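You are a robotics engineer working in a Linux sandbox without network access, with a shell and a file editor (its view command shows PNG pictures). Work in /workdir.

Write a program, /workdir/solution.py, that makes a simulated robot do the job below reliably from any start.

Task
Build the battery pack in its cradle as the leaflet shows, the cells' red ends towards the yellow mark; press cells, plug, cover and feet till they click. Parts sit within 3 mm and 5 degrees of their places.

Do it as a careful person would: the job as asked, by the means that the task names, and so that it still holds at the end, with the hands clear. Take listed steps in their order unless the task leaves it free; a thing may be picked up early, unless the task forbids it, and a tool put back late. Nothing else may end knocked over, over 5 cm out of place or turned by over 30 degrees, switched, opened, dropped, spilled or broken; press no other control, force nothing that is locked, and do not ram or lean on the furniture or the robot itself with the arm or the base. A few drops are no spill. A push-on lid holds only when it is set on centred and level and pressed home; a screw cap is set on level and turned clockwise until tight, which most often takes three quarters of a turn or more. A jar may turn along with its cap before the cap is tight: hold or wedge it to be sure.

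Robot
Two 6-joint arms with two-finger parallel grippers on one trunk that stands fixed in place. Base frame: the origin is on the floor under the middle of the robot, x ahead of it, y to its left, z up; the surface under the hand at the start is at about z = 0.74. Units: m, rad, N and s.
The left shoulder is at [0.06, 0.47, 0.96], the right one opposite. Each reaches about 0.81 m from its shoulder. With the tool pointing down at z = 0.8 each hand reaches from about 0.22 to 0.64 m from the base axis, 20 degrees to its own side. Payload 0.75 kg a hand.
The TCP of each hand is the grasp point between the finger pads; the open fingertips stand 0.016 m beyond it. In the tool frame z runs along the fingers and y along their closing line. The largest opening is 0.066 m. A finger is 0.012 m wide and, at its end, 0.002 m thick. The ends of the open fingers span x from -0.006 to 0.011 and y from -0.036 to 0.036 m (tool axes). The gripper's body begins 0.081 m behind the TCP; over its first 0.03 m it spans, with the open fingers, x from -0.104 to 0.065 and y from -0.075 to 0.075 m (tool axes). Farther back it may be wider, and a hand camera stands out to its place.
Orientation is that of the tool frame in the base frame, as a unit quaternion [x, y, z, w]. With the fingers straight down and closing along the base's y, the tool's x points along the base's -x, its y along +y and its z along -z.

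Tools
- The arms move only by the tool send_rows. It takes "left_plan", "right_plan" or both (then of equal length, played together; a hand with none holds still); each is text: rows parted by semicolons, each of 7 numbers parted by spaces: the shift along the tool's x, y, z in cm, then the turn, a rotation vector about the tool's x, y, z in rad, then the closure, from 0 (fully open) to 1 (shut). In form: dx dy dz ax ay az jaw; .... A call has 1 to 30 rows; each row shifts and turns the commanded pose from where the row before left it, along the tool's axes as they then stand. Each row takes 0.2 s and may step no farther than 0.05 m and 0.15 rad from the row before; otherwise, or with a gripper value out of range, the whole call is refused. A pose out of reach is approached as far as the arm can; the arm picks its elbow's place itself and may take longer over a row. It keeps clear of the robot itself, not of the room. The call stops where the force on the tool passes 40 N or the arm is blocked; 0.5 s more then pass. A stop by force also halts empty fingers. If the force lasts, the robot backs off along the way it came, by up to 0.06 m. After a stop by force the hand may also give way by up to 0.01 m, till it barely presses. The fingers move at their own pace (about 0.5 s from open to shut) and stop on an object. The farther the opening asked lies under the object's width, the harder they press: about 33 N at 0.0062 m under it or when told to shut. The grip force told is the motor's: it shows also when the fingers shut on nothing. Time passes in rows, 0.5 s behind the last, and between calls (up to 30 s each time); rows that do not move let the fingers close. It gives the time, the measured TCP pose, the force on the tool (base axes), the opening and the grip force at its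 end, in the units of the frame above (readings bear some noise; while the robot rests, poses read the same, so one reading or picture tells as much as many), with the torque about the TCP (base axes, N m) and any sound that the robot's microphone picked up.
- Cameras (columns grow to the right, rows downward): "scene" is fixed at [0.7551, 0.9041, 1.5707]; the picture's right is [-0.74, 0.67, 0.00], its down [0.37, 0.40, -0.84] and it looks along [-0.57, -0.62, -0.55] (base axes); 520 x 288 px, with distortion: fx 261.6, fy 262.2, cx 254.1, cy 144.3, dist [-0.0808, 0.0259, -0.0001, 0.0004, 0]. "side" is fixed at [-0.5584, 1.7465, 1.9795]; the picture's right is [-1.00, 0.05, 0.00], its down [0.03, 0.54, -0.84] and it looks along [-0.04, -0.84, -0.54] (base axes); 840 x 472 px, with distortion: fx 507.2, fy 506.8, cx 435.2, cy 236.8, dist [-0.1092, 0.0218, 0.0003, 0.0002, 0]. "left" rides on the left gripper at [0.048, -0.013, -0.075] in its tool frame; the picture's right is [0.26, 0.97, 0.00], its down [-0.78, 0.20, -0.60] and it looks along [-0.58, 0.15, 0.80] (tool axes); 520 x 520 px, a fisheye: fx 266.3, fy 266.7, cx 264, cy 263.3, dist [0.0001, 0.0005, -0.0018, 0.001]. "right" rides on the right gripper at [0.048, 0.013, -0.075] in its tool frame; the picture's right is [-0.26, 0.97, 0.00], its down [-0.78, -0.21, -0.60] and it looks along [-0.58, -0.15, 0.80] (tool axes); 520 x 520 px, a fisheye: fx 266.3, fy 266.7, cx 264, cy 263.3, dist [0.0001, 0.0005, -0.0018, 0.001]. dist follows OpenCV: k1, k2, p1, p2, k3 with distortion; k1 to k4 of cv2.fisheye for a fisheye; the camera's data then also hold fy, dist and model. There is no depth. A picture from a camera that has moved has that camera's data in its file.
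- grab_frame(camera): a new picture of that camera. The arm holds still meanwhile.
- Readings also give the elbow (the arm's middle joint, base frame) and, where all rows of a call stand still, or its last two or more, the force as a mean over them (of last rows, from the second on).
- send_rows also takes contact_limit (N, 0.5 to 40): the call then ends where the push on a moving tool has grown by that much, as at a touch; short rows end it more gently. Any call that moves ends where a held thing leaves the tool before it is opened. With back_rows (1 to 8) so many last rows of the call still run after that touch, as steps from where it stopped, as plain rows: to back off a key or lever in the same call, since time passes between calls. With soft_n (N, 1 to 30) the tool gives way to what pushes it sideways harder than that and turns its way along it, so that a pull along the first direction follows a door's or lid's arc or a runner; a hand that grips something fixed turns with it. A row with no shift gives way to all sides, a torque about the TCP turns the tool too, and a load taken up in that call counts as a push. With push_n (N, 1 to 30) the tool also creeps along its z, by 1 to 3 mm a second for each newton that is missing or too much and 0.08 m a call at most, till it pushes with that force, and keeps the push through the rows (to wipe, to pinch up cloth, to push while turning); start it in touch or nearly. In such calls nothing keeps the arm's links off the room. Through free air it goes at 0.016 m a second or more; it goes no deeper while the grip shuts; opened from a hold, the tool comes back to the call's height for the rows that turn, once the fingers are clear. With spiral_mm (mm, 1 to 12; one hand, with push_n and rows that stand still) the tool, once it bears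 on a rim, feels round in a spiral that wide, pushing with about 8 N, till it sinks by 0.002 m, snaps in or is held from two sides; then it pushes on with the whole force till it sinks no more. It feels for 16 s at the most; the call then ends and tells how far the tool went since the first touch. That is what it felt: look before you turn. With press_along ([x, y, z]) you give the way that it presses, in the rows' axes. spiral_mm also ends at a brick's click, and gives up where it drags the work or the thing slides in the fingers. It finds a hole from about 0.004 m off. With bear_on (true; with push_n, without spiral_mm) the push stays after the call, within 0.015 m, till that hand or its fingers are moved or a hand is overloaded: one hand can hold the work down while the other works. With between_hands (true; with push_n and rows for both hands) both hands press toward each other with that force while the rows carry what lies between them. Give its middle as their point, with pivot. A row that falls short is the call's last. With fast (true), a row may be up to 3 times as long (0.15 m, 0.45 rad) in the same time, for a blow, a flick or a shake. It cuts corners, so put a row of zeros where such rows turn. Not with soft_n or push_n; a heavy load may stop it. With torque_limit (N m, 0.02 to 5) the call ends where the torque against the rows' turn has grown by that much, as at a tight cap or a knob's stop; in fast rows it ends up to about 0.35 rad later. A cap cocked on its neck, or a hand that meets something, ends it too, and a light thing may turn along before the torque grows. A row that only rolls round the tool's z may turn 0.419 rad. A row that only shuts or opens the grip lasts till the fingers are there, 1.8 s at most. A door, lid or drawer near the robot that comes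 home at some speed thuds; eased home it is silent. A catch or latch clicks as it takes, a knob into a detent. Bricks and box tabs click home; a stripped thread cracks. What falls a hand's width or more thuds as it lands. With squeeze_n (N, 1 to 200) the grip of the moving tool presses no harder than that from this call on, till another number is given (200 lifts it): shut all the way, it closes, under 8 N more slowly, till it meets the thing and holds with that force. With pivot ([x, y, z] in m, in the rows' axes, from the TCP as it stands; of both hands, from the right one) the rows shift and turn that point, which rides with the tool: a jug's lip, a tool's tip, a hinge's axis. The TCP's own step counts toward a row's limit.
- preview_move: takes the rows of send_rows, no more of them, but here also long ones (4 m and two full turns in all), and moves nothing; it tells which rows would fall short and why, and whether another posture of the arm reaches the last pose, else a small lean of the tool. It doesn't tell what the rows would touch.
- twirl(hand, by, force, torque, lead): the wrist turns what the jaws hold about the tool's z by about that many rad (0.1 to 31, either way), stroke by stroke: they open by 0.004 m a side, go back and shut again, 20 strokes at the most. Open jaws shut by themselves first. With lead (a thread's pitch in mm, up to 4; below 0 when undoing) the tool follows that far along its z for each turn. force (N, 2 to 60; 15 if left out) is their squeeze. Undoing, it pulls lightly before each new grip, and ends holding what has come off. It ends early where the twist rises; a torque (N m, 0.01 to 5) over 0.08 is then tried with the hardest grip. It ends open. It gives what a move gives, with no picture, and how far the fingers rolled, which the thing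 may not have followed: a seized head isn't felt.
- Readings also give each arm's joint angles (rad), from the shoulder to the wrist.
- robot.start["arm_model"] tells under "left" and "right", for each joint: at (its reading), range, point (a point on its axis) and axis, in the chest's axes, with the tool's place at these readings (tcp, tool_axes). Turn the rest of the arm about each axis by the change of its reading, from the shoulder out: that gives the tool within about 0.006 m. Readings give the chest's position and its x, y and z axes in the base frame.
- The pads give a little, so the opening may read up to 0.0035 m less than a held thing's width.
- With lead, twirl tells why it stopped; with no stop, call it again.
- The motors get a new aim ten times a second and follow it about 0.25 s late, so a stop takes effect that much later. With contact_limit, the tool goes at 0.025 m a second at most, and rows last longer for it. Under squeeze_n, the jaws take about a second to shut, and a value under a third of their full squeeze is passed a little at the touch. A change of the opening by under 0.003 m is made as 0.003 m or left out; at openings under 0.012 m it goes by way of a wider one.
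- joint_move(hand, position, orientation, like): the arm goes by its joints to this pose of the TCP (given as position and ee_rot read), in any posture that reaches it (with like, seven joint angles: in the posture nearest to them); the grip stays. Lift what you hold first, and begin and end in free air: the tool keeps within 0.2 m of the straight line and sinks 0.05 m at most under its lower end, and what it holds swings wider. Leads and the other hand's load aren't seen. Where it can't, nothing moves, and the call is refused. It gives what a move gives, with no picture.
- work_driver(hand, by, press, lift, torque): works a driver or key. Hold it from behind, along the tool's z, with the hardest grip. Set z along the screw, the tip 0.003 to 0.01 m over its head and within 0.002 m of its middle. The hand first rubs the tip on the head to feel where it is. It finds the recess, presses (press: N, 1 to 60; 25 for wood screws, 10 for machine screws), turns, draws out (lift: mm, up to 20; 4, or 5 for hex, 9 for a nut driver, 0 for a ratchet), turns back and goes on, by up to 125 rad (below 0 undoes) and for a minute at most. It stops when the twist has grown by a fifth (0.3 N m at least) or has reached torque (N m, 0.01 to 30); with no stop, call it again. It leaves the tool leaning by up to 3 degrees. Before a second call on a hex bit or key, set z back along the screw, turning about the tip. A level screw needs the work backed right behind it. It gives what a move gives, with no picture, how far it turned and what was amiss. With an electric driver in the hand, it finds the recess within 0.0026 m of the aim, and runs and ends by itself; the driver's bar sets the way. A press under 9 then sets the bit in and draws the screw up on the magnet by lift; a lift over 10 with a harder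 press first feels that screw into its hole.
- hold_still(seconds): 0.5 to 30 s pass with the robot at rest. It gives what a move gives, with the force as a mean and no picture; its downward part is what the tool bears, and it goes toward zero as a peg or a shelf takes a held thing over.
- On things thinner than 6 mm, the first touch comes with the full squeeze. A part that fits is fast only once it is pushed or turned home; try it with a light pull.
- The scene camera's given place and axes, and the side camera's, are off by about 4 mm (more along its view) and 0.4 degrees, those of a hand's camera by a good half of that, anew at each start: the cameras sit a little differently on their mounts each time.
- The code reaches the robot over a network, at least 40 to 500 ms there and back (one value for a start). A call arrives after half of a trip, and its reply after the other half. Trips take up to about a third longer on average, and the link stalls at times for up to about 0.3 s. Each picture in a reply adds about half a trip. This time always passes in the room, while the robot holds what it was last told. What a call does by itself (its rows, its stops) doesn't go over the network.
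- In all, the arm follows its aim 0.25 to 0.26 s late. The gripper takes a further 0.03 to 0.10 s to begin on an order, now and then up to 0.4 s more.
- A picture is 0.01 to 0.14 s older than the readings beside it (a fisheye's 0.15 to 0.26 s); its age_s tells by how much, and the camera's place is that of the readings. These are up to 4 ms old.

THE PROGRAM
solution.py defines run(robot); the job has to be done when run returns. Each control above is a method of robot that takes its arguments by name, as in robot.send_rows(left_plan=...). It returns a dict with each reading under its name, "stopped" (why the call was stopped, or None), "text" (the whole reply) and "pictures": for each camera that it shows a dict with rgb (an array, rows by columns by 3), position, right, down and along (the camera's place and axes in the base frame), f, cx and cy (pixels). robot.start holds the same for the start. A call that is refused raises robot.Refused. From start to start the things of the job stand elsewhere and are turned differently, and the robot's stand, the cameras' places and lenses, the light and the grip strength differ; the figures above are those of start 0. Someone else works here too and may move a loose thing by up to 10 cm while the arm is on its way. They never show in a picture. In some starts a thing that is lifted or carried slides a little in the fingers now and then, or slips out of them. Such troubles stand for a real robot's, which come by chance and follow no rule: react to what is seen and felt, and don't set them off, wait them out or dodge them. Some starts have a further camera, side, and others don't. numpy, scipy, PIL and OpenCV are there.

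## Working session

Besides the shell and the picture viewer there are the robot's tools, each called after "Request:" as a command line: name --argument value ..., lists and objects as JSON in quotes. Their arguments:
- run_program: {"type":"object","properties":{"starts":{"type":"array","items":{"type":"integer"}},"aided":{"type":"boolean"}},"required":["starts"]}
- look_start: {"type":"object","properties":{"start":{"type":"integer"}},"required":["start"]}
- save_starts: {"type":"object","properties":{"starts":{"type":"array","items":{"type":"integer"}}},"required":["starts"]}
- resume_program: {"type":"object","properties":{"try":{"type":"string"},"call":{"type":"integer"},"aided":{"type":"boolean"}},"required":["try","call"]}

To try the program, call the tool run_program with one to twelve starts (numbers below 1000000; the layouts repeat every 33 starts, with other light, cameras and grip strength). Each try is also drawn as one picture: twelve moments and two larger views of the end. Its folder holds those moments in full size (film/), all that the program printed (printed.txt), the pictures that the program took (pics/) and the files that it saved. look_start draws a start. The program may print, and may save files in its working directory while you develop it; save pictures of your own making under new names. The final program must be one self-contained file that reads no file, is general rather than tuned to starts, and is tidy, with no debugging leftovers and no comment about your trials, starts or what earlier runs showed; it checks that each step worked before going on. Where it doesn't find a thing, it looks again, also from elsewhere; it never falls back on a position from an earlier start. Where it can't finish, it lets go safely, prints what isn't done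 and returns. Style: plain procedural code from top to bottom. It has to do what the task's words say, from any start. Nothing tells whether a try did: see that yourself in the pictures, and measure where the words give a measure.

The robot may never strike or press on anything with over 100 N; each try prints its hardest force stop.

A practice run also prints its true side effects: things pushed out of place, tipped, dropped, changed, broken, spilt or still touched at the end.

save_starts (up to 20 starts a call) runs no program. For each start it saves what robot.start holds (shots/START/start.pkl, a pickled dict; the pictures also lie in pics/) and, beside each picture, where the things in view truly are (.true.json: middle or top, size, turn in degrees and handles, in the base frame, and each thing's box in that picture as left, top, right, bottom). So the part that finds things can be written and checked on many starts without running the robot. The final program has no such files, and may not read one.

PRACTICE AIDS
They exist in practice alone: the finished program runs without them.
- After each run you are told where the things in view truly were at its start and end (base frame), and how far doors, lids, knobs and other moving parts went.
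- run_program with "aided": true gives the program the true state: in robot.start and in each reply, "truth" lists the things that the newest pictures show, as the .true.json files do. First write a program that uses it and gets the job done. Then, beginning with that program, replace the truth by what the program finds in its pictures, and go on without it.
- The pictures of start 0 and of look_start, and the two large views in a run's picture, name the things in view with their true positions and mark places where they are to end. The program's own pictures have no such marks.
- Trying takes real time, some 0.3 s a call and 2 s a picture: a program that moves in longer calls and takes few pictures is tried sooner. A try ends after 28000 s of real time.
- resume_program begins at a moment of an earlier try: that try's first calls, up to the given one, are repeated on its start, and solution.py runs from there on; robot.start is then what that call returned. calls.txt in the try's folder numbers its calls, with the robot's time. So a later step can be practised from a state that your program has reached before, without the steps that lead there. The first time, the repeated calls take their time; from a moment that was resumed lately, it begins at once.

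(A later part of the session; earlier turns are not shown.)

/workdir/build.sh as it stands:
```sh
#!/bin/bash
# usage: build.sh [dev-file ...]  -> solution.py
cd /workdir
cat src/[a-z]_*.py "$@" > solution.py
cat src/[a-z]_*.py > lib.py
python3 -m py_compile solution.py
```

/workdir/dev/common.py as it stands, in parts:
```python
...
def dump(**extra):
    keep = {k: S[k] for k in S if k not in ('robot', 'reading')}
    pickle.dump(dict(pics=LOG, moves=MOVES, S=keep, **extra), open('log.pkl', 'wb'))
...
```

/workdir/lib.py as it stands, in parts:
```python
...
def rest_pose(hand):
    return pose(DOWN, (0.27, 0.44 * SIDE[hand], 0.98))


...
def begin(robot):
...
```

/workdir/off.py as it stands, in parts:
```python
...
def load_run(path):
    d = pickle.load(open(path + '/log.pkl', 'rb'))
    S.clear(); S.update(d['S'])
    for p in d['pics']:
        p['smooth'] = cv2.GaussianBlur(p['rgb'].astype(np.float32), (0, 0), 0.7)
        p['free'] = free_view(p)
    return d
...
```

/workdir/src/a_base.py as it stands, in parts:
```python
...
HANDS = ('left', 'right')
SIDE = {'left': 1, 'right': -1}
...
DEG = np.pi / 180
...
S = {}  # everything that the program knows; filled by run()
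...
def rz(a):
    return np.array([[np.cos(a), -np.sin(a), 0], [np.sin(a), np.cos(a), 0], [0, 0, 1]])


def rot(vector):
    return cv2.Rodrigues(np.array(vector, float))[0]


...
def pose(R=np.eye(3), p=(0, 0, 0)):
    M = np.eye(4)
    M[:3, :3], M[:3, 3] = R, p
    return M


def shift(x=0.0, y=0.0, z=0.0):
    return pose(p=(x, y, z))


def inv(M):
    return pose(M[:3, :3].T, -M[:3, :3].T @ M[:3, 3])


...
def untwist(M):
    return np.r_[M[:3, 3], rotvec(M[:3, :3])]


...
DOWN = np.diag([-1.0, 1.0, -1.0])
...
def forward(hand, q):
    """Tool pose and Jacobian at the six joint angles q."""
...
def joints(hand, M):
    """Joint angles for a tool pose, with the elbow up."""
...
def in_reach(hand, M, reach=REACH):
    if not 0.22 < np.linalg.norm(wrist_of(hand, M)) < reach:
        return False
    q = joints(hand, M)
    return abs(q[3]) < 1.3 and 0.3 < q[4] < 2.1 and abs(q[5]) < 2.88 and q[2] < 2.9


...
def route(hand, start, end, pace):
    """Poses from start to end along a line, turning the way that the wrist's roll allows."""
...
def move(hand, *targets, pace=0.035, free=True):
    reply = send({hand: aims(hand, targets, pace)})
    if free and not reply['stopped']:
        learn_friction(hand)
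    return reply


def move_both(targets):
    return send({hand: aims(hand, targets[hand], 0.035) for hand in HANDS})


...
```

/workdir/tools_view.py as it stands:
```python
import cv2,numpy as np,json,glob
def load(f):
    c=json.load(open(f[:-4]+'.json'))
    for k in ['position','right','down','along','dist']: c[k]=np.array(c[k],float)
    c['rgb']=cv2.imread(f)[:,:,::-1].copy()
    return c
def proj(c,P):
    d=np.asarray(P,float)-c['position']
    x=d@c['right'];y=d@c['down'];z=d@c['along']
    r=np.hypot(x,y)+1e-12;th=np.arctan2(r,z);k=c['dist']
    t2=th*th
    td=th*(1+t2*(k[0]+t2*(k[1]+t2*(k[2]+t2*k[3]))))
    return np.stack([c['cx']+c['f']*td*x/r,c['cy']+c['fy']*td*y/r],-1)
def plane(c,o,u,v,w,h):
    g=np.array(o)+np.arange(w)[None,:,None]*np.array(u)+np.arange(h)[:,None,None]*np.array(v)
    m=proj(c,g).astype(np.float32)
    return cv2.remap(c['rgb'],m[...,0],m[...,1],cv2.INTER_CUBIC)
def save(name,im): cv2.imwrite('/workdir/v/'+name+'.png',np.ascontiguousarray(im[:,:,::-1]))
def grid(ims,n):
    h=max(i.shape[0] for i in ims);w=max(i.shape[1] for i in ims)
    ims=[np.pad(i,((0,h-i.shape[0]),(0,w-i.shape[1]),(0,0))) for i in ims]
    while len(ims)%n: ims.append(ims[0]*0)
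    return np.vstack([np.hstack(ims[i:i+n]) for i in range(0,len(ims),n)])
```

Request:
run_program --starts '[0,1,2]' --aided true

```text
start 0: the program ran to its end; ended at 756 s after 296 calls; force stops 0; side effects: none; picture: runs/015_start0/film.png
truly, at the start (base frame, m): battery shell middle [0.398, 0.11, 0.747], turned 3.0 degrees; protection board middle [0.388, -0.068, 0.753], turned -88.0 degrees; battery cell middle [0.566, -0.193, 0.749], turned 171.0 degrees; battery cell middle [0.542, -0.063, 0.754], turned -2.0 degrees; battery cell middle [0.565, -0.127, 0.749], turned -102.0 degrees; battery cell middle [0.43, -0.151, 0.752], turned -153.0 degrees; battery cell middle [0.303, -0.258, 0.749], turned -77.0 degrees; battery cell middle [0.411, -0.024, 0.749], turned -66.0 degrees; plug block middle [0.549, -0.521, 0.748], turned -95.0 degrees; battery cover middle [0.41, -0.347, 0.75], turned -86.0 degrees; rubber foot middle [0.436, -0.083, 0.746], turned -33.0 degrees; rubber foot middle [0.541, -0.271, 0.746], turned -122.0 degrees; cell holder middle [0.349, -0.07, 0.745], turned -88.0 degrees; leaflet middle [0.734, -0.189, 0.873], turned -87.0 degrees; dusty fan middle [0.447, -0.57, 0.746], turned -78.0 degrees; laptop drive middle [0.492, 0.275, 0.795], turned -125.0 degrees
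truly, at the end (base frame, m): battery shell middle [0.398, 0.11, 0.747], turned 3.0 degrees; protection board middle [0.387, -0.069, 0.753], turned -88.0 degrees; battery cell middle [0.488, -0.296, 0.749], turned -1.0 degrees; battery cell middle [0.331, -0.334, 0.749], turned 118.0 degrees; battery cell middle [0.565, -0.127, 0.749], turned -102.0 degrees; battery cell middle [0.529, -0.358, 0.749], turned 59.0 degrees; battery cell middle [0.303, -0.258, 0.749], turned -77.0 degrees; battery cell middle [0.411, -0.024, 0.749], turned -66.0 degrees; plug block middle [0.549, -0.521, 0.748], turned -95.0 degrees; battery cover middle [0.41, -0.347, 0.75], turned -86.0 degrees; rubber foot middle [0.541, -0.271, 0.746], turned -122.0 degrees; dusty fan middle [0.447, -0.57, 0.746], turned -78.0 degrees; clamp bar middle [0.49, -0.728, 0.777], turned -90.0 degrees; thumb nut middle [0.49, -0.758, 0.781], turned -90.0 degrees; copper heat pipe middle [0.498, -0.781, 0.762], turned -90.0 degrees; green network lead middle [0.466, 0.415, 0.743]
-0.1  0.   0.   0.  -0. ] 245 0.98
[221|29]  settle [-2.9 -2.1 24.5] [-0.2  1.  -1.2]
[253|37] SURVEY {'holder': 1, 'shell': 1, 'cover': 1, 'cell': 6, 'board': 1, 'plug': 1, 'foot': 1}
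[267|37] PLAN shell left seat0 cost 4.0 lean 30 29 from [386.  115.4 738.1] to [491.5 -83.4 745.3]
[272|38]  track True [ 1.7 -2.4  1.2 -0.  -0.6 -0.1] 222 0.93
[282|39]  track True [-1.8  2.5 -1.2  0.   0.2  0.1] 219 0.91
[303|39]  settle [ 13.1   7.5 378.1] [  17.    -1.3 -164.5]
[351|47] SURVEY {'holder': 1, 'shell': 1, 'cover': 1, 'cell': 6, 'board': 1, 'plug': 1, 'foot': 2}
[370|47] PLAN shell left seat0 cost 3.4 lean 30 29 from [385.9 115.5 738.8] to [491.5 -83.4 745.3]
[381|48]  track True [ 0.4 -0.4  0.9 -0.4 -0.   0.1] 264 0.99
[383|49]  track True [-0.1  0.  -0.1 -0.1 -0.  -0. ] 258 0.99
[390|49]  settle [-18.3  19.3  25.9] [ 1.4  2.3 15.9]
[426|57] SURVEY {'holder': 1, 'shell': 1, 'cover': 1, 'cell': 6, 'board': 1, 'plug': 1, 'foot': 2}
[444|57] PLAN shell left seat0 cost 2.5 lean 29 29 from [385.9 115.3 740.1] to [491.5 -83.4 745.3]
[454|58]  track True [ 0.6 -0.  -0.7  0.5 -0.5 -0. ] 254 0.94
[458|59]  track True [-0.3 -0.2  0.   0.4 -0.   0. ] 251 0.98
[466|59]  settle [-19.5  32.5  45.2] [ 2.   3.  22.9]
[502|67] SURVEY {'holder': 1, 'shell': 1, 'cover': 1, 'cell': 6, 'board': 1, 'plug': 1, 'foot': 2}
[520|67] PLAN shell left seat0 cost 3.1 lean 29 29 from [386.1 115.5 739.3] to [491.5 -83.4 745.3]
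[529|68]  track True [ 0.2 -0.1  0.1  0.7 -0.7 -0.1] 245 0.94
[533|69]  track True [-0.1 -0.1 -0.   0.6  0.   0. ] 246 0.96
[542|69]  settle [-19.7  32.4  45.5] [ 2.   2.7 22.9]
[578|77] SURVEY {'holder': 1, 'shell': 1, 'cover': 1, 'cell': 6, 'board': 1, 'plug': 1, 'foot': 2}
[597|77] PLAN shell left seat0 cost 2.6 lean 29 29 from [386.  115.4 739.7] to [491.5 -83.4 745.3]
[608|78]  track True [ 0.4 -0.1 -0.2  0.6 -0.5 -0. ] 246 0.94
[612|79]  track True [-0.   0.   0.   0.3 -0.1  0. ] 246 0.96
[621|79]  settle [-18.6  31.7  45.8] [ 2.   3.  23.4]
[657|87] SURVEY {'holder': 1, 'shell': 1, 'cover': 1, 'cell': 6, 'board': 1, 'plug': 1, 'foot': 2}
[676|87] PLAN shell left seat0 cost 2.5 lean 29 29 from [386.  115.5 739.8] to [491.5 -83.4 745.3]
[685|88]  track True [ 0.4 -0.1 -0.2  0.5 -0.6  0. ] 245 0.94
[689|89]  track True [-0.1 -0.1 -0.2  0.3  0.  -0. ] 247 0.97
[698|89]  settle [-19.5  31.   48.7] [ 1.8  3.1 23. ]
[734|97] SURVEY {'holder': 1, 'shell': 1, 'cover': 1, 'cell': 6, 'board': 1, 'plug': 1, 'foot': 2}
Not done: the shell and what comes after it.
cpu 134

start 1: the program ran to its end; ended at 631 s after 388 calls; force stops 0; side effects: none; picture: runs/015_start1/film.png
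truly, at the start (base frame, m): battery shell middle [0.51, 0.307, 0.747], turned 8.0 degrees; protection board middle [0.389, 0.042, 0.753], turned -89.0 degrees; battery cell middle [0.474, 0.083, 0.755], turned 110.0 degrees; battery cell middle [0.34, 0.169, 0.752], turned -127.0 degrees; battery cell middle [0.48, -0.012, 0.755], turned -127.0 degrees; battery cell middle [0.546, 0.081, 0.753], turned 151.0 degrees; battery cell middle [0.345, -0.312, 0.749], turned -49.0 degrees; battery cell middle [0.344, -0.059, 0.753], turned -179.0 degrees; plug block middle [0.665, -0.259, 0.748], turned -136.0 degrees; battery cover middle [0.441, -0.163, 0.75], turned -3.0 degrees; rubber foot middle [0.429, -0.07, 0.746], turned 1.0 degrees; rubber foot middle [0.584, -0.056, 0.746], turned -75.0 degrees; cell holder middle [0.35, 0.041, 0.745], turned -89.0 degrees; laptop drive middle [0.492, 0.425, 0.795], turned -125.0 degrees; dusty fan middle [0.447, -0.42, 0.746], turned -78.0 degrees; drive holder middle [0.492, 0.425, 0.753], turned -125.0 degrees
truly, at the end (base frame, m): battery shell middle [0.492, 0.05, 0.753], turned -90.0 degrees; protection board middle [0.492, 0.06, 0.758], turned -90.0 degrees; battery cell middle [0.506, 0.129, 0.759], turned -91.0 degrees; battery cell middle [0.477, 0.129, 0.759], turned -90.0 degrees; battery cell middle [0.477, 0.059, 0.758], turned -90.0 degrees; battery cell middle [0.507, 0.059, 0.758], turned -90.0 degrees; battery cell middle [0.506, -0.011, 0.758], turned -90.0 degrees; battery cell middle [0.477, -0.011, 0.758], turned -90.0 degrees; plug block middle [0.665, -0.259, 0.748], turned -136.0 degrees; battery cover middle [0.441, -0.163, 0.75], turned -3.0 degrees; rubber foot middle [0.429, -0.07, 0.746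], turned 1.0 degrees; rubber foot middle [0.584, -0.056, 0.746], turned -75.0 degrees; laptop drive middle [0.492, 0.425, 0.795], turned -125.0 degrees; dusty fan middle [0.447, -0.42, 0.746], turned -78.0 degrees; thumb nut middle [0.49, -0.548, 0.781], turned -90.0 degrees; drive holder middle [0.492, 0.425, 0.753], turned -125.0 degrees
)]
[426|76]  settle [-0.4 -1.  -2.4] [-0.2  0.4 -0.1]
[426|77]  grip True [-0.   0.  -0.1  0.  -0.  -0. ] 39 39 0.91 w 16.9
[426|77]  station [ 0.7  0.8 -0.   0.  -0.1  0.2] [(84, 0.91), (75, 0.88)]
[429|77]  settle [-0.4 -0.5 -1.1] [0.1 0.3 0.1]
[431|77] push 0 [-0.1  0.1  8.6] [-9.2, -8.8, 5.4] 0
[432|77] push 3 [-0.8  0.5  7.7] [2.8, 2.1, 7.7] 0
[434|77]   SOUND heard: snap
[434|77] push 8 [-0.2 -0.   2.3] [-11.3, -11.6, 8.6] 1
[438|78]  station [ 1.2  1.1  0.2 -0.  -0.1  0. ] [(177, 0.96), (191, 0.99)]
[438|78] SEATED [ 1.7 -0.4  4.6  0.  -1.6  0.3]
[438|78] PLAN board left seat0 cost 2.3 lean 5 6 from [389.1  37.4 743.1] to [491.4  54.5 747.6]
[448|79]  track True [-0.4  0.2 -0.3 -1.4  0.  -0.1] 132 0.93
[450|80]  track True [ 0.1  0.3  0.1  0.1  0.  -0. ] 89 0.63
[451|80]  settle [-0.4  0.1 -1.5] [ 0.2  0.1 -0.1]
[455|81]  grip True [-0.6 -0.2 -0.  -0.2 -0.  -0.1] 54 55 0.81 w 0.4
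[458|82]  grip True [-0.3  0.  -0.1 -0.5  0.2  0.1] 44 47 0.66 w 0.4
[458|82]  station [ 0.   1.   0.7  0.   0.1 -0.1] [(65, 1.0), (78, 1.0)]
[460|82]  settle [-2.4  0.6 -2.5] [ 0.3  0.4 -0.1]
[460|83]  grip True [ 0.1 -0.   0.1  0.6  0.3 -0.1] 52 53 0.78 w 0.4
[460|83]  station [ 0.   0.9  0.8  0.   0.1 -0.1] [(57, 1.0), (69, 1.0)]
[461|83]  settle [ 0.  -0.7 -0.9] [-0.2 -0.2 -0.1]
[463|83] push 0 [-0.5 -1.3  1. ] [-9.1, 8.1, 3.2] 0
[465|83] push 3 [-0.3 -1.  -0.5] [-2.2, 2.0, 7.2] 0
[466|83] push 8 [-0.1 -0.7 -0.8] [11.9, -12.4, 16.8] 0
[471|84]  station [ 0.3  0.3  1.3  0.   0.1 -0.2] [(147, 0.94), (148, 0.99)]
[471|84] SEATED [ -0.4   2.2   0.1  -2.  -10.8 179.6]
[471|84] PLAN plug none
[488|92] SURVEY {'holder': 1, 'shell': 1, 'cover': 1, 'cell': 6, 'board': 1, 'plug': 1, 'foot': 2}
[498|92] PLAN plug none
[510|100] SURVEY {'holder': 1, 'shell': 1, 'cover': 1, 'cell': 6, 'board': 1, 'plug': 1, 'foot': 2}
[520|100] PLAN plug none
[532|108] SURVEY {'holder': 1, 'shell': 1, 'cover': 1, 'cell': 6, 'board': 1, 'plug': 1, 'foot': 2}
[542|108] PLAN plug none
[554|116] SURVEY {'holder': 1, 'shell': 1, 'cover': 1, 'cell': 6, 'board': 1, 'plug': 1, 'foot': 1}
[564|116] PLAN plug none
[577|124] SURVEY {'holder': 1, 'shell': 1, 'cover': 1, 'cell': 6, 'board': 1, 'plug': 1, 'foot': 2}
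[587|124] PLAN plug none
[599|132] SURVEY {'holder': 1, 'shell': 1, 'cover': 1, 'cell': 6, 'board': 1, 'plug': 1, 'foot': 2}
[609|132] PLAN plug none
[621|140] SURVEY {'holder': 1, 'shell': 1, 'cover': 1, 'cell': 6, 'board': 1, 'plug': 1, 'foot': 1}
Not done: the plug and what comes after it.
cpu 115

start 2: the program ran to its end; ended at 1284 s after 654 calls; force stops 0; side effects: none; picture: runs/015_start2/film.png
truly, at the start (base frame, m): battery shell middle [0.458, 0.277, 0.747], turned -162.0 degrees; protection board middle [0.363, 0.043, 0.753], turned -88.0 degrees; battery cell middle [0.3, 0.252, 0.749], turned -107.0 degrees; battery cell middle [0.305, 0.046, 0.753], turned -161.0 degrees; battery cell middle [0.28, -0.267, 0.749], turned -81.0 degrees; battery cell middle [0.432, 0.08, 0.753], turned -168.0 degrees; battery cell middle [0.486, -0.013, 0.755], turned 106.0 degrees; battery cell middle [0.548, 0.069, 0.753], turned 138.0 degrees; plug block middle [0.48, -0.327, 0.748], turned 129.0 degrees; battery cover middle [0.43, -0.2, 0.75], turned 10.0 degrees; rubber foot middle [0.362, -0.282, 0.746], turned -141.0 degrees; rubber foot middle [0.577, -0.238, 0.746], turned 159.0 degrees; cell holder middle [0.324, 0.041, 0.745], turned -88.0 degrees; laptop drive middle [0.492, 0.425, 0.795], turned -125.0 degrees; drive holder middle [0.492, 0.425, 0.753], turned -125.0 degrees; dusty fan middle [0.447, -0.42, 0.746], turned -78.0 degrees
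truly, at the end (base frame, m): battery shell middle [0.491, 0.05, 0.753], turned -90.0 degrees; protection board middle [0.491, 0.059, 0.758], turned -90.0 degrees; battery cell middle [0.506, 0.129, 0.759], turned -91.0 degrees; battery cell middle [0.477, 0.059, 0.762], turned -90.0 degrees; battery cell middle [0.477, -0.011, 0.762], turned -91.0 degrees; battery cell middle [0.506, 0.059, 0.759], turned -91.0 degrees; battery cell middle [0.506, -0.011, 0.758], turned -90.0 degrees; battery cell middle [0.477, 0.129, 0.758], turned -91.0 degrees; plug block middle [0.491, -0.061, 0.759], turned -90.0 degrees; battery cover middle [0.463, 0.058, 0.765], turned -92.0 degrees; rubber foot middle [0.346, -0.29, 0.746], turned -137.0 degrees; rubber foot middle [0.573, -0.241, 0.746], turned 158.0 degrees; dusty fan middle [0.447, -0.42, 0.746], turned -78.0 degrees; laptop drive middle [0.492, 0.425, 0.795], turned -125.0 degrees; thumb nut middle [0.49, -0.548, 0.781], turned -90.0 degrees; drive holder middle [0.492, 0.425, 0.753], turned -125.0 degrees
-0.   0.  -0.1] 45 0.75
[984|146]  settle [-0.2  0.9 -0.3] [0.1 0.1 0.3]
[990|147]  grip False [0. 0. 0. 0. 0. 0.] 7 7 0.23 w 21.9
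[1018|155] SURVEY {'holder': 1, 'shell': 1, 'cover': 1, 'cell': 6, 'board': 1, 'plug': 1, 'foot': 2}
[1027|155] PLAN foot right seat1 cost 1.2 lean 17 18 from [ 361.7 -286.   738.9] to [494.1 -21.  769.1]
[1030|156]  track True [ 0.8 -0.3 -0.4  0.   0.  -0.7] 54 0.90
[1033|157]  track True [ 0.3  0.  -0.8  0.   0.  -0. ] 43 0.72
[1036|157]  settle [-0.3 -0.4 -0.8] [ 0.  -0.1  0. ]
[1041|158]  grip False [0. 0. 0. 0. 0. 0.] 3 3 0.12 w 12.3
[1067|166] SURVEY {'holder': 1, 'shell': 1, 'cover': 1, 'cell': 6, 'board': 1, 'plug': 1, 'foot': 2}
[1075|166] PLAN foot right seat1 cost 1.2 lean 17 18 from [ 357.5 -286.1  738.5] to [494.1 -21.  769.1]
[1081|167]  track True [ 1.   0.4 -0.7 -0.   0.   0. ] 56 0.93
[1083|168]  track True [ 0.3 -0.1 -0.5 -0.   0.   0.1] 51 0.85
[1087|168]  settle [ 0.5  1.2 -0.6] [ 0.2 -0.1  0. ]
[1092|169]  grip False [0. 0. 0. 0. 0. 0.] 0 3 0.00 w 21.9
[1120|177] SURVEY {'holder': 1, 'shell': 1, 'cover': 1, 'cell': 6, 'board': 1, 'plug': 1, 'foot': 2}
[1128|177] PLAN foot right seat1 cost 1.2 lean 17 18 from [ 353.8 -290.7  738.7] to [494.1 -21.  769.1]
[1135|178]  track True [ 1.3 -0.2 -0.3 -0.   0.  -0.4] 50 0.83
[1137|179]  track True [ 0.2  0.2 -0.7 -0.   0.  -0.1] 42 0.70
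[1141|179]  settle [-0.3 -0.5 -1. ] [-0.3  0.1  0.1]
[1146|180]  grip False [0. 0. 0. 0. 0. 0.] 1 3 0.03 w 21.9
[1174|188] SURVEY {'holder': 1, 'shell': 1, 'cover': 1, 'cell': 6, 'board': 1, 'plug': 1, 'foot': 2}
[1182|188] PLAN foot right seat1 cost 1.2 lean 17 18 from [ 354.3 -289.   738.8] to [494.1 -21.  769.1]
[1186|189]  track True [ 1.1 -0.3 -0.6  0.   0.  -0.4] 49 0.82
[1188|190]  track True [ 0.2 -0.1  0.1 -0.   0.   0.5] 42 0.70
[1190|190]  settle [ 0.5  0.5 -1. ] [-0.1 -0.3 -0.1]
[1196|191]  grip False [0. 0. 0. 0. 0. 0.] 5 12 0.18 w 12.3
[1223|199] SURVEY {'holder': 1, 'shell': 1, 'cover': 1, 'cell': 6, 'board': 1, 'plug': 1, 'foot': 2}
[1232|199] PLAN foot right seat1 cost 1.2 lean 17 18 from [ 347.5 -290.5  738.9] to [494.1 -21.  769.1]
[1238|200]  track True [ 1.6  0.2 -0.2 -0.   0.  -0.4] 48 0.80
[1240|201]  track True [-0.1  0.4 -1.1 -0.   0.  -0.4] 51 0.85
[1242|201]  settle [-0.4  1.   0.1] [ 0.1  0.  -0.1]
[1247|202]  grip False [0. 0. 0. 0. 0. 0.] 5 5 0.17 w 21.9
[1276|210] SURVEY {'holder': 1, 'shell': 1, 'cover': 1, 'cell': 6, 'board': 1, 'plug': 1, 'foot': 2}
Not done: the foot and what comes after it.
cpu 133
```

```bash
cd /workdir; grep -E "PLAN|push|SEATED|STOP|SOUND" runs/015_start1/printed.txt | head -62 | cut -c1-130; echo; grep -vE "station|track" runs/015_start2/printed.txt | awk '/PLAN cell left seat|PLAN cell right seat/{f=1} f' | grep -vE "settle|grip" | head -95 | cut -c1-130
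```

```text
[47|11] PLAN cell left spot cost 2.8 lean 0 0 from [473.8  78.3 754.3] to [410. 210. 749.]
[92|16] PLAN cell left spot cost 2.3 lean 17 11 from [479.3 -17.2 754.8] to [310. 250. 749.]
[129|21] PLAN cell left spot cost 3.1 lean 15 18 from [545.6  75.8 752.6] to [310. 310. 749.]
[161|26] PLAN shell left seat0 cost 2.6 lean 5 6 from [502.4 301.5 739.8] to [491.8  53.7 745.1]
[181|31] push 0 [-0.3 -0.5  0.5] [2.8, -1.0, 6.6] 0
[182|31] push 3 [-0.4 -0.4  0.8] [6.3, -4.8, 12.5] 0
[184|31] push 8 [-0.3 -0.4  1. ] [0.9, -0.9, 18.5] 0
[192|32] SEATED [-0.8 -0.4  0.1 -0.2 -0.1 -0.1]
[192|32] PLAN cell left seat1 cost 0.1 lean 0 7 from [312.  245.8 749.9] to [505.8  54.4 756.5]
[230|42] PLAN cell left seat1 cost 0.1 lean 0 7 from [312.7 307.7 750.4] to [505.8  54.4 756.5]
[254|47] push 0 [1.  0.5 9.1] [-2.2, 1.6, 4.0] 0
[255|47] push 3 [1.1 0.5 6.7] [2.3, -1.5, 7.7] 0
[257|47]   SOUND heard: snap
[257|47] push 8 [ 0.6 -0.2  2.8] [3.6, -2.3, 9.9] 1
[262|48] SEATED [ 0.9 -0.1  3.4 -0.  -1.3 -0.5]
[262|48] PLAN cell left seat0 cost 0.2 lean 0 7 from [414.  210.6 749.5] to [506.2 124.4 756.5]
[284|53] push 0 [0.5 1.4 8.2] [3.1, -1.3, 5.6] 0
[285|53] push 3 [0.4 1.4 7.4] [-0.1, 0.3, 7.1] 0
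[287|53]   SOUND heard: snap
[287|53] push 8 [-0.3  0.1  2.9] [0.4, 0.6, 9.5] 1
[291|54] SEATED [-1.1 -0.6  4.6  0.  -0.5 -0.5]
[291|54] PLAN cell right seat0 cost 0.4 lean 6 15 from [ 342.9 -317.7  747.5] to [505.4 -15.6 756.5]
[323|59] push 0 [0.4 0.6 6.7] [-6.5, -6.8, 7.7] 0
[324|59] push 3 [-0.   1.3  6.1] [2.0, 1.6, 9.5] 0
[325|59]   SOUND heard: snap
[325|59] push 8 [0.1 1.  0.7] [-3.9, -4.3, 11.7] 1
[330|60] SEATED [ 0.9 -0.4  3.  -0.  -1.1 -0. ]
[330|60] PLAN cell left seat1 cost 1.6 lean 1 0 from [362.4 231.9 748.4] to [477.   54.6 756.5]
[360|65] push 0 [ 0.7 -0.3  5.7] [6.0, -7.6, 7.2] 0
[362|65] push 3 [ 0.7 -0.7  4.5] [-1.4, 2.1, 8.9] 0
[363|65]   SOUND heard: snap
[363|65] push 8 [ 0.7 -0.8  1.6] [-1.9, 2.7, 14.2] 1
[368|66] SEATED [ 2.7  0.7  6.2  0.  -2.  -0.1]
[368|66] PLAN cell left seat0 cost 2.0 lean 4 0 from [339.7 164.8 751.8] to [477.4 124.6 756.5]
[394|71] push 0 [0.2 0.9 8.1] [-3.9, 3.7, 6.0] 0
[395|71] push 3 [0.4 0.7 7.5] [-2.0, 1.4, 7.2] 0
[397|71]   SOUND heard: snap
[397|71] push 8 [ 0.4 -0.1  2.7] [2.3, -1.3, 12.3] 1
[401|72] SEATED [-0.7 -0.2  4.   0.  -0.3 -0.3]
[401|72] PLAN cell right seat0 cost 3.0 lean 16 11 from [343.  -64.1 751.3] to [476.6 -15.4 756.5]
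[431|77] push 0 [-0.1  0.1  8.6] [-9.2, -8.8, 5.4] 0
[432|77] push 3 [-0.8  0.5  7.7] [2.8, 2.1, 7.7] 0
[434|77]   SOUND heard: snap
[434|77] push 8 [-0.2 -0.   2.3] [-11.3, -11.6, 8.6] 1
[438|78] SEATED [ 1.7 -0.4  4.6  0.  -1.6  0.3]
[438|78] PLAN board left seat0 cost 2.3 lean 5 6 from [389.1  37.4 743.1] to [491.4  54.5 747.6]
[463|83] push 0 [-0.5 -1.3  1. ] [-9.1, 8.1, 3.2] 0
[465|83] push 3 [-0.3 -1.  -0.5] [-2.2, 2.0, 7.2] 0
[466|83] push 8 [-0.1 -0.7 -0.8] [11.9, -12.4, 16.8] 0
[471|84] SEATED [ -0.4   2.2   0.1  -2.  -10.8 179.6]
[471|84] PLAN plug none
[498|92] PLAN plug none
[520|100] PLAN plug none
[542|108] PLAN plug none
[564|116] PLAN plug none
[587|124] PLAN plug none
[609|132] PLAN plug none

[346|52] PLAN cell left seat1 cost 0.1 lean 0 7 from [411.8  58.7 748.2] to [509.3  56.9 756.3]
[377|57] push 0 [1.  0.3 9.4] [-8.2, 5.2, 4.1] 0
[378|57] push 3 [1.2 0.4 8.4] [-9.9, 8.8, 6.7] 0
[380|57]   SOUND heard: snap
[380|57] push 8 [ 0.9 -0.   3.2] [-13.1, 11.4, 8.8] 1
[387|58] SEATED [ 0.3 -0.3  2.4 -0.   0.3 -0.4]
[387|58] PLAN cell left seat0 cost 0.2 lean 1 7 from [304.7 250.2 748.3] to [510.1 126.9 756.3]
[422|63] push 0 [ 0.3 -1.   7.6] [-9.0, 7.9, 5.0] 0
[423|63] push 3 [ 0.1 -0.   6.9] [5.6, -3.8, 7.5] 0
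[425|63]   SOUND heard: snap
[425|63] push 8 [ 0.1 -0.2  2.9] [2.9, -2.6, 8.7] 1
[431|64] SEATED [-1.8 -1.   5.7  0.  -0.4 -0.8]
[431|64] PLAN cell right seat0 cost 0.4 lean 6 15 from [ 311.9 -129.3  749.2] to [508.5 -13.1 756.3]
[466|69] push 0 [ 0.7 -0.2  5.1] [0.5, -1.1, 7.9] 0
[468|69]   SOUND heard: snap
[468|69] push 3 [ 1.  -0.   1.9] [-13.3, -16.8, 8.6] 1
[474|70] SEATED [-0.1 -0.1  2.7  0.   2.1 -0.2]
[474|70] PLAN cell left seat1 cost 1.7 lean 12 0 from [307.9  44.6 753.2] to [480.5  57.2 756.3]
[515|75] push 0 [1.5 0.8 8.4] [-16.1, 16.0, 7.1] 0
[516|75] push 3 [1.5 0.9 7.8] [4.8, -5.3, 11.9] 0
[518|75] push 8 [1.6 1.  7.7] [-6.5, 5.4, 16.3] 0
[520|75] push 14 [1.5 1.1 7.5] [4.9, -5.2, 24.2] 0
[522|75] push 20 [1.6 1.1 7.4] [3.7, -4.8, 27.4] 0
[528|76] SEATED [ 2.5  0.2  0.1 -0.  -0.1 -0.5]
[528|76] PLAN cell right seat1 cost 2.4 lean 16 11 from [ 280.1 -268.5  747.6] to [479.7 -12.8 756.3]
[564|81] push 0 [1.1 0.1 6.9] [-10.6, -11.8, 7.2] 0
[566|81] push 3 [1.3 0.2 5.6] [-18.8, -18.7, 9.3] 0
[568|81] push 8 [1.2 0.4 5.3] [-4.2, -4.5, 18.7] 0
[570|81] push 14 [1.2 0.2 5.3] [-4.2, -4.3, 22.6] 0
[571|81] push 20 [0.8 0.1 3.3] [4.8, 2.9, 28.0] 0
[578|82] SEATED [ 1.6 -0.   3.8 -0.  -0.5 -0.3]
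[578|82] PLAN cell left seat0 cost 4.9 lean 22 18 from [624.7 143.5 749.2] to [481.3 127.2 756.3]
[615|87] push 0 [ 0.7 -0.5  7.8] [-6.0, 3.9, 6.3] 0
[616|87] push 3 [ 0.6 -0.4  3.9] [11.5, -10.5, 7.0] 0
[618|87]   SOUND heard: snap
[618|87] push 8 [ 0.6 -0.1  1.2] [2.1, -2.0, 12.8] 1
[625|88] SEATED [ 2.4 -0.1  4.6 -0.  -3.2 -0. ]
[625|88] PLAN board left seat0 cost 0.9 lean 6 6 from [367.7  40.  744.1] to [494.9  57.  747.4]
[657|93] push 0 [ 0.4 -0.2  5.5] [-11.4, 11.6, 8.1] 0
[659|93] push 3 [ 0.2 -0.5  1.8] [7.5, -8.3, 6.0] 0
[661|93] push 8 [ 0.1 -0.2  1. ] [12.6, -11.2, 18.5] 0
[667|94] SEATED [ -1.1   2.    0.    0.1  -9.6 179.7]
[667|94] PLAN plug right spot cost 6.1 lean 35 36 from [ 480.  -330.8  747.4] to [ 490.  -310.   752.2]
[705|99] PLAN plug right seat0 cost 0.1 lean 7 6 from [ 492.9 -314.   749.2] to [493.6 -62.  758.6]
[740|104] push 0 [-0.   0.5  5.5] [-16.5, -17.1, 12.4] 0
[741|104] push 3 [1.2 0.1 1.5] [-1.8, -1.5, 11.0] 0
[743|104]   SOUND heard: snap
[743|104] push 8 [1.2 0.4 0.6] [-12.1, -11.6, 16.7] 1
[750|105] SEATED [ 2.1 -0.1  0.7  0.3  0.4 -0.3]
[750|105] PLAN cover right seat0 cost 1.9 lean 30 29 from [ 430.9 -202.6  740. ] to [494.9  57.  752.9]
[785|110] push 0 [-1.2  1.4  9.1] [-12.5, -11.1, 11.3] 0
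[787|110] push 3 [-1.8  1.9  9.1] [-6.2, -4.2, 12.0] 0
[789|110] push 8 [-1.9  1.8  8.9] [15.0, 12.7, 16.6] 0
[790|110] push 14 [-2.   1.6  8.6] [1.1, -0.8, 22.4] 0
[792|110] push 20 [-1.8  1.1  7.1] [-12.0, -10.1, 28.3] 0
[799|111] SEATED [-0.4 -0.9  3.3 -0.5  1.6 -0.4]
[799|111] PLAN foot right seat1 cost 1.2 lean 17 18 from [ 361.9 -283.8  738.5] to [494.1 -21.  769.1]
[851|122] SURVEY {'holder': 1, 'shell': 1, 'cover': 1, 'cell': 6, 'board': 1, 'plug': 1, 'foot': 2}
[860|122] PLAN foot right seat1 cost 1.2 lean 17 18 from [ 363.7 -281.6  738.8] to [494.1 -21.  769.1]
[907|133] SURVEY {'holder': 1, 'shell': 1, 'cover': 1, 'cell': 6, 'board': 1, 'plug': 1, 'foot': 2}
[916|133] PLAN foot right seat1 cost 1.2 lean 17 18 from [ 577.  -241.9  738.8] to [494.1 -21.  769.1]
[963|144] SURVEY {'holder': 1, 'shell': 1, 'cover': 1, 'cell': 6, 'board': 1, 'plug': 1, 'foot': 2}
[972|144] PLAN foot right seat1 cost 1.2 lean 17 18 from [ 364.3 -281.4  738.5] to [494.1 -21.  769.1]
[1018|155] SURVEY {'holder': 1, 'shell': 1, 'cover': 1, 'cell': 6, 'board': 1, 'plug': 1, 'foot': 2}
[1027|155] PLAN foot right seat1 cost 1.2 lean 17 18 from [ 361.7 -286.   738.9] to [494.1 -21.  769.1]
[1067|166] SURVEY {'holder': 1, 'shell': 1, 'cover': 1, 'cell': 6, 'board': 1, 'plug': 1, 'foot': 2}
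[1075|166] PLAN foot right seat1 cost 1.2 lean 17 18 from [ 357.5 -286.1  738.5] to [494.1 -21.  769.1]
[1120|177] SURVEY {'holder': 1, 'shell': 1, 'cover': 1, 'cell': 6, 'board': 1, 'plug': 1, 'foot': 2}
[1128|177] PLAN foot right seat1 cost 1.2 lean 17 18 from [ 353.8 -290.7  738.7] to [494.1 -21.  769.1]
[1174|188] SURVEY {'holder': 1, 'shell': 1, 'cover': 1, 'cell': 6, 'board': 1, 'plug': 1, 'foot': 2}
[1182|188] PLAN foot right seat1 cost 1.2 lean 17 18 from [ 354.3 -289.   738.8] to [494.1 -21.  769.1]
[1223|199] SURVEY {'holder': 1, 'shell': 1, 'cover': 1, 'cell': 6, 'board': 1, 'plug': 1, 'foot': 2}
[1232|199] PLAN foot right seat1 cost 1.2 lean 17 18 from [ 347.5 -290.5  738.9] to [494.1 -21.  769.1]
[1276|210] SURVEY {'holder': 1, 'shell': 1, 'cover': 1, 'cell': 6, 'board': 1, 'plug': 1, 'foot': 2}
Not done: the foot and what comes after it.
cpu 133
```

```bash
cd /workdir && sed -n '/PLAN shell/,+6p' runs/015_start0/printed.txt | head -8| cut -c1-150; sed -n '/PLAN cover/,/PLAN foot/p' runs/015_start2/printed.txt | cut -c1-150;  sed -n '/PLAN plug/,/push 0/p' runs/015_start2/printed.txt | cut -c1-150; sed -n '/^\[192/,/^\[230/p' runs/015_start1/printed.txt | cut -c1-150; ./py show.py runs/015_start2 108,109,110,111,113,114 1.0 3; ./py - <<'EOF'
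from off import *
d=load_run('runs/015_start0')
for i in (28,29,48,49,58,59): print(i,joints('left',d['pics'][i]['tool']), d['pics'][i]['tool'][:3,3])
EOF
```

```text
[200|27] PLAN shell left seat0 cost 2.8 lean 29 29 from [386.3 115.4 739.2] to [491.5 -83.4 745.3]
[214|28]  track True [-0.1 -0.3  0.4  0.3 -0.3  0. ] 273 0.95
[216|29]  track True [-0.1 -0.1  0.   0.   0.  -0. ] 245 0.98
[221|29]  settle [-2.9 -2.1 24.5] [-0.2  1.  -1.2]
[253|37] SURVEY {'holder': 1, 'shell': 1, 'cover': 1, 'cell': 6, 'board': 1, 'plug': 1, 'foot': 1}
[267|37] PLAN shell left seat0 cost 4.0 lean 30 29 from [386.  115.4 738.1] to [491.5 -83.4 745.3]
[272|38]  track True [ 1.7 -2.4  1.2 -0.  -0.6 -0.1] 222 0.93
[370|47] PLAN shell left seat0 cost 3.4 lean 30 29 from [385.9 115.5 738.8] to [491.5 -83.4 745.3]
[750|105] PLAN cover right seat0 cost 1.9 lean 30 29 from [ 430.9 -202.6  740. ] to [494.9  57.  752.9]
[756|106]  track True [ 0.6 -0.2  0.4 -0.1 -0.1  0.1] 184 1.00
[758|107]  track True [ 0.2  0.1 -0.2  0.   0.  -0. ] 177 1.00
[763|107]  settle [-1.9 -0.9 -4.8] [-0.4  0.9  0.1]
[769|108]  grip True [-0.7 -0.2  0.1 -0.1  0.2 -0.3] 132 131 1.00 w 57.0
[775|109]  grip True [ 0.   0.   0.1  0.1 -0.   0. ] 130 130 0.98 w 57.0
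[775|109]  station [ 0.   0.1  0.   0.  -0.   0.1] [(46, 1.0), (0, 0.0)]
[779|109]  settle [-0.8 -1.  -5.3] [-0.2  0.4 -0.3]
[779|110]  grip True [-0.1 -0.   0.  -0.1  0.   0. ] 130 130 0.99 w 57.0
[779|110]  station [ 0. -0. -0. -0. -0.  0.] [(45, 1.0), (0, 0.0)]
[784|110]  settle [-0.7 -0.  -2.6] [ 0.1  0.2 -0.2]
[785|110] push 0 [-1.2  1.4  9.1] [-12.5, -11.1, 11.3] 0
[787|110] push 3 [-1.8  1.9  9.1] [-6.2, -4.2, 12.0] 0
[789|110] push 8 [-1.9  1.8  8.9] [15.0, 12.7, 16.6] 0
[790|110] push 14 [-2.   1.6  8.6] [1.1, -0.8, 22.4] 0
[792|110] push 20 [-1.8  1.1  7.1] [-12.0, -10.1, 28.3] 0
[799|111]  station [-0.1 -0.   0.1  0.  -0.   0. ] [(54, 0.83), (0, 0.0)]
[799|111] SEATED [-0.4 -0.9  3.3 -0.5  1.6 -0.4]
[799|111] PLAN foot right seat1 cost 1.2 lean 17 18 from [ 361.9 -283.8  738.5] to [494.1 -21.  769.1]
[667|94] PLAN plug right spot cost 6.1 lean 35 36 from [ 480.  -330.8  747.4] to [ 490.  -310.   752.2]
[680|95]  track True [ 0.4  0.8  0.4  0.  -0.   0.2] 98 1.00
[683|96]  track True [ 0.  -0.3 -0.1 -0.1  0.1  0.2] 98 1.00
[685|96]  settle [-0.5  1.1 -1.9] [0.2 0.2 0.1]
[690|97]  grip True [-0.1 -0.1 -0.5 -0.   0.4  0.1] 59 59 1.00 w 39.1
[695|98]  grip True [-0.2 -0.  -0.  -0.1  0.  -0.1] 43 43 0.72 w 39.1
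[705|99]  track True [ 4.5 -2.1 -1.1 -0.2  0.8  2.4] 84 0.86
[705|99] PLAN plug right seat0 cost 0.1 lean 7 6 from [ 492.9 -314.   749.2] to [493.6 -62.  758.6]
[715|100]  track True [ 0.6  0.1  0.8 -0.2 -0.3 -0.6] 83 0.85
[717|101]  track True [-0.6  0.1 -0.2 -0.1 -0.1  0.1] 84 0.86
[719|101]  settle [ 0.4  0.7 -1.2] [-0.1  0.  -0.1]
[724|102]  grip True [-0.3  0.1 -0.3  0.   0.3 -0.2] 52 52 0.88 w 39.1
[731|103]  grip True [ 0.2  0.   0.1  0.1 -0.1 -0.1] 56 56 0.93 w 39.1
[731|103]  station [0.8 0.1 0.3 0.  0.  0.2] [(108, 0.91), (140, 0.97)]
[733|103]  settle [ 0.7  1.3 -1. ] [0.1 0.1 0.2]
[733|104]  grip True [ 0.1 -0.1  0.1 -0.1 -0.1  0. ] 58 58 0.98 w 39.1
[733|104]  station [ 0.8 -0.1  0.2  0.  -0.   0.1] [(105, 0.92), (125, 0.93)]
[738|104]  settle [ 0.5  0.1 -1.5] [ 0.3 -0.1  0. ]
[740|104] push 0 [-0.   0.5  5.5] [-16.5, -17.1, 12.4] 0
[192|32]  station [-0.1  0.   0.5 -0.1  0.1  0. ] [(179, 1.0)]
[192|32] SEATED [-0.8 -0.4  0.1 -0.2 -0.1 -0.1]
[192|32] PLAN cell left seat1 cost 0.1 lean 0 7 from [312.  245.8 749.9] to [505.8  54.4 756.5]
[199|33]  track True [ 0.3  0.5 -0.3 -0.  -1.  -0.3] 76 0.89
[201|34]  track False [ 7.9 -8.1 -0.  -0.  -0.   0. ] 4 0.05
[218|42] SURVEY {'holder': 1, 'shell': 1, 'cover': 1, 'cell': 6, 'board': 1, 'plug': 1, 'foot': 1}
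[230|42] PLAN cell left seat1 cost 0.1 lean 0 7 from [312.7 307.7 750.4] to [505.8  54.4 756.5]
28 [-1.15  0.48  1.89  0.76  0.67  1.34] [0.32 0.1  0.81]
29 [-1.15  0.52  1.89  0.79  0.66  1.3 ] [0.32 0.1  0.79]
48 [-1.18  0.49  1.83  0.7   0.79  1.27] [0.31 0.1  0.82]
49 [-1.18  0.53  1.83  0.7   0.79  1.21] [0.31 0.1  0.8 ]
58 [-1.16  0.4   1.79  0.56  1.01  1.2 ] [0.31 0.12 0.86]
59 [-1.16  0.47  1.82  0.57  0.96  1.15] [0.31 0.13 0.83]
```

View /workdir/v/a.png

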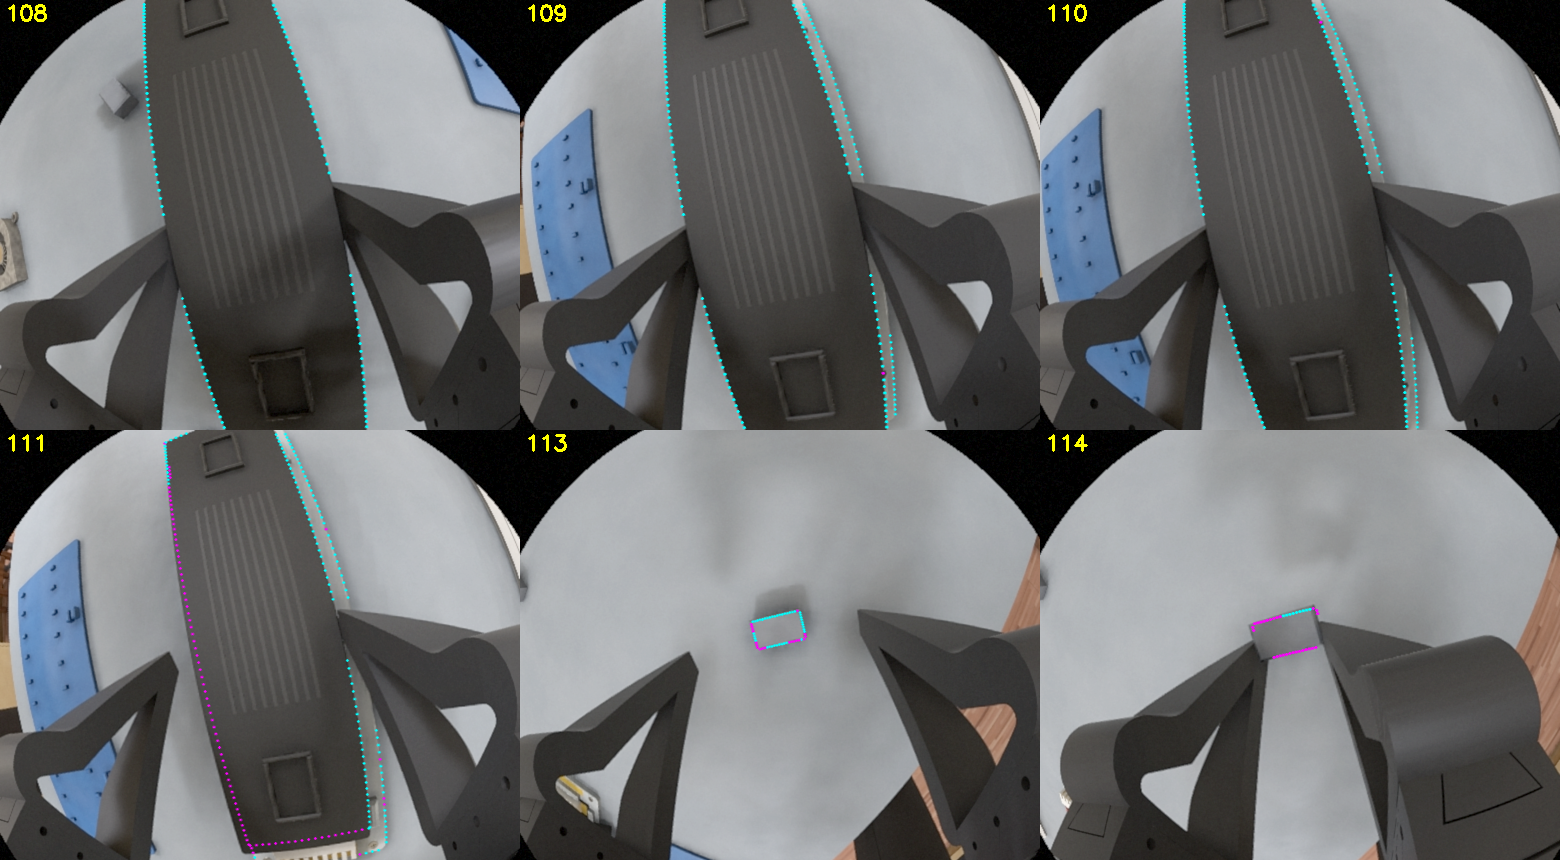

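```bash
cd /workdir
cat > dev/probe.py <<'EOF'


import pickle
def run(robot):
    begin(robot)
    move_both({h: [rest_pose(h)] for h in HANDS})
    rng = np.random.default_rng(0); out = []
    while len(out) < 260:
        h = HANDS[len(out) % 2]
        a = rng.uniform(0, 2 * np.pi)
        R = rot(np.array([np.cos(a), np.sin(a), 0]) * rng.uniform(0, 45) * DEG) @ rz(rng.uniform(0, 2 * np.pi)) @ DOWN
        M = pose(R, (0.49, rng.uniform(-0.1, 0.5) * SIDE[h], rng.uniform(0.755, 0.86)))
        path = [shift(-0.01 * i) @ M for i in range(27)]
        path = [P for P in path if in_reach(h, P)]
        if len(path) < 15: continue
        path = [shift(z=0.1) @ path[0]] + path
        path = route(h, S['aim'][h], path[0], 0.2)[::-6][::-1][-3:] + path[1:]
        rows = [untwist(inv(a) @ b) for a, b in zip([S['aim'][h]] + path, path)]
        text = '; '.join(' '.join('%.5f' % v for v in [*r[:3] * 100, *r[3:], 0]) for r in rows)
        try: r = robot.preview_move(**{h + '_plan': text})
        except robot.Refused as e: r = {'text': 'REFUSED ' + str(e)}
        out.append((h, path, r['text']))
    pickle.dump(out, open('log.pkl', 'wb'))
    h = 'left'
    M = forward(h, np.array([-1.15, 0.52, 1.89, 0.79, 0.66, 1.3]))[0]
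    move(h, shift(z=0.1) @ M, M)
    r = move(h, shift(-0.05) @ M); print(r['text'], r['stopped'], list(r))
EOF
./build.sh dev/probe.py
```

```text
(no output)
```

Request:
run_program --starts '[0]'

```text
start 0: the program ran to its end; ended at 130 s after 266 calls; force stops 0; side effects: none; picture: runs/016_start0/film.png
truly, at the start (base frame, m): battery shell middle [0.398, 0.11, 0.747], turned 3.0 degrees; protection board middle [0.388, -0.068, 0.753], turned -88.0 degrees; battery cell middle [0.566, -0.193, 0.749], turned 171.0 degrees; battery cell middle [0.542, -0.063, 0.754], turned -2.0 degrees; battery cell middle [0.565, -0.127, 0.749], turned -102.0 degrees; battery cell middle [0.43, -0.151, 0.752], turned -153.0 degrees; battery cell middle [0.303, -0.258, 0.749], turned -77.0 degrees; battery cell middle [0.411, -0.024, 0.749], turned -66.0 degrees; plug block middle [0.549, -0.521, 0.748], turned -95.0 degrees; battery cover middle [0.41, -0.347, 0.75], turned -86.0 degrees; rubber foot middle [0.436, -0.083, 0.746], turned -33.0 degrees; rubber foot middle [0.541, -0.271, 0.746], turned -122.0 degrees; cell holder middle [0.349, -0.07, 0.745], turned -88.0 degrees; leaflet middle [0.734, -0.189, 0.873], turned -87.0 degrees; dusty fan middle [0.447, -0.57, 0.746], turned -78.0 degrees; laptop drive middle [0.492, 0.275, 0.795], turned -125.0 degrees
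truly, at the end (base frame, m): battery shell middle [0.398, 0.11, 0.747], turned 3.0 degrees; protection board middle [0.388, -0.068, 0.753], turned -88.0 degrees; battery cell middle [0.566, -0.193, 0.749], turned 171.0 degrees; battery cell middle [0.542, -0.063, 0.754], turned -2.0 degrees; battery cell middle [0.565, -0.127, 0.749], turned -102.0 degrees; battery cell middle [0.43, -0.151, 0.752], turned -153.0 degrees; battery cell middle [0.303, -0.258, 0.749], turned -77.0 degrees; battery cell middle [0.411, -0.024, 0.749], turned -66.0 degrees; plug block middle [0.549, -0.521, 0.748], turned -95.0 degrees; battery cover middle [0.41, -0.347, 0.75], turned -86.0 degrees; rubber foot middle [0.436, -0.083, 0.746], turned -33.0 degrees; cell holder middle [0.349, -0.07, 0.745], turned -88.0 degrees; laptop drive middle [0.492, 0.275, 0.795], turned -125.0 degrees; drive holder middle [0.492, 0.275, 0.753], turned -125.0 degrees; dusty fan middle [0.447, -0.57, 0.746], turned -78.0 degrees; green network lead middle [0.466, 0.415, 0.743]
t: 129.5
left_position: [0.2703, 0.1015, 0.8011]
left_ee_rot: [0.969, 0.032, 0.246, 0.016]
left_wrist_force: [3.3, -9.1, -6.1]
left_wrist_torque: [-0.22, 0.1, -0.11]
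left_gripper_width: 0.066
left_grasp_force: 0.1
left_joint angles: [1.267, 0.459, 0.0, 1.967, -0.78, 0.698, -1.204]
left_elbow: [0.1159, 0.292, 1.203]
right_position: [0.2693, -0.4408, 0.9806]
right_ee_rot: [0.001, 1.0, 0.002, 0.01]
right_wrist_force: [0.4, 0.4, 0.1]
right_wrist_torque: [0.01, -0.03, 0.02]
right_gripper_width: 0.066
right_grasp_force: 0.0
right_joint angles: [0.138, -0.473, 0.0, 2.292, 0.002, 1.304, 0.138]
right_elbow: [-0.0232, -0.4811, 1.254]
left joints allow a turn about the tool's z of: [1.745, -4.189]
chest position: [-0.0001, 0.0001, 0.9601]
chest axes: [[1.0, 0.0, 0.0], [0.0, 1.0, 0.0], [0.0, 0.0, 1.0]] None ['stopped', 'text', 't', 'left_position', 'left_ee_rot', 'left_wrist_force', 'left_wrist_torque', 'left_gripper_width', 'left_grasp_force', 'left_joint angles', 'left_elbow', 'right_position', 'right_ee_rot', 'right_wrist_force', 'right_wrist_torque', 'right_gripper_width', 'right_grasp_force', 'right_joint angles', 'right_elbow', "left joints allow a turn about the tool's z of", 'chest position', 'chest axes', 'pictures']
```

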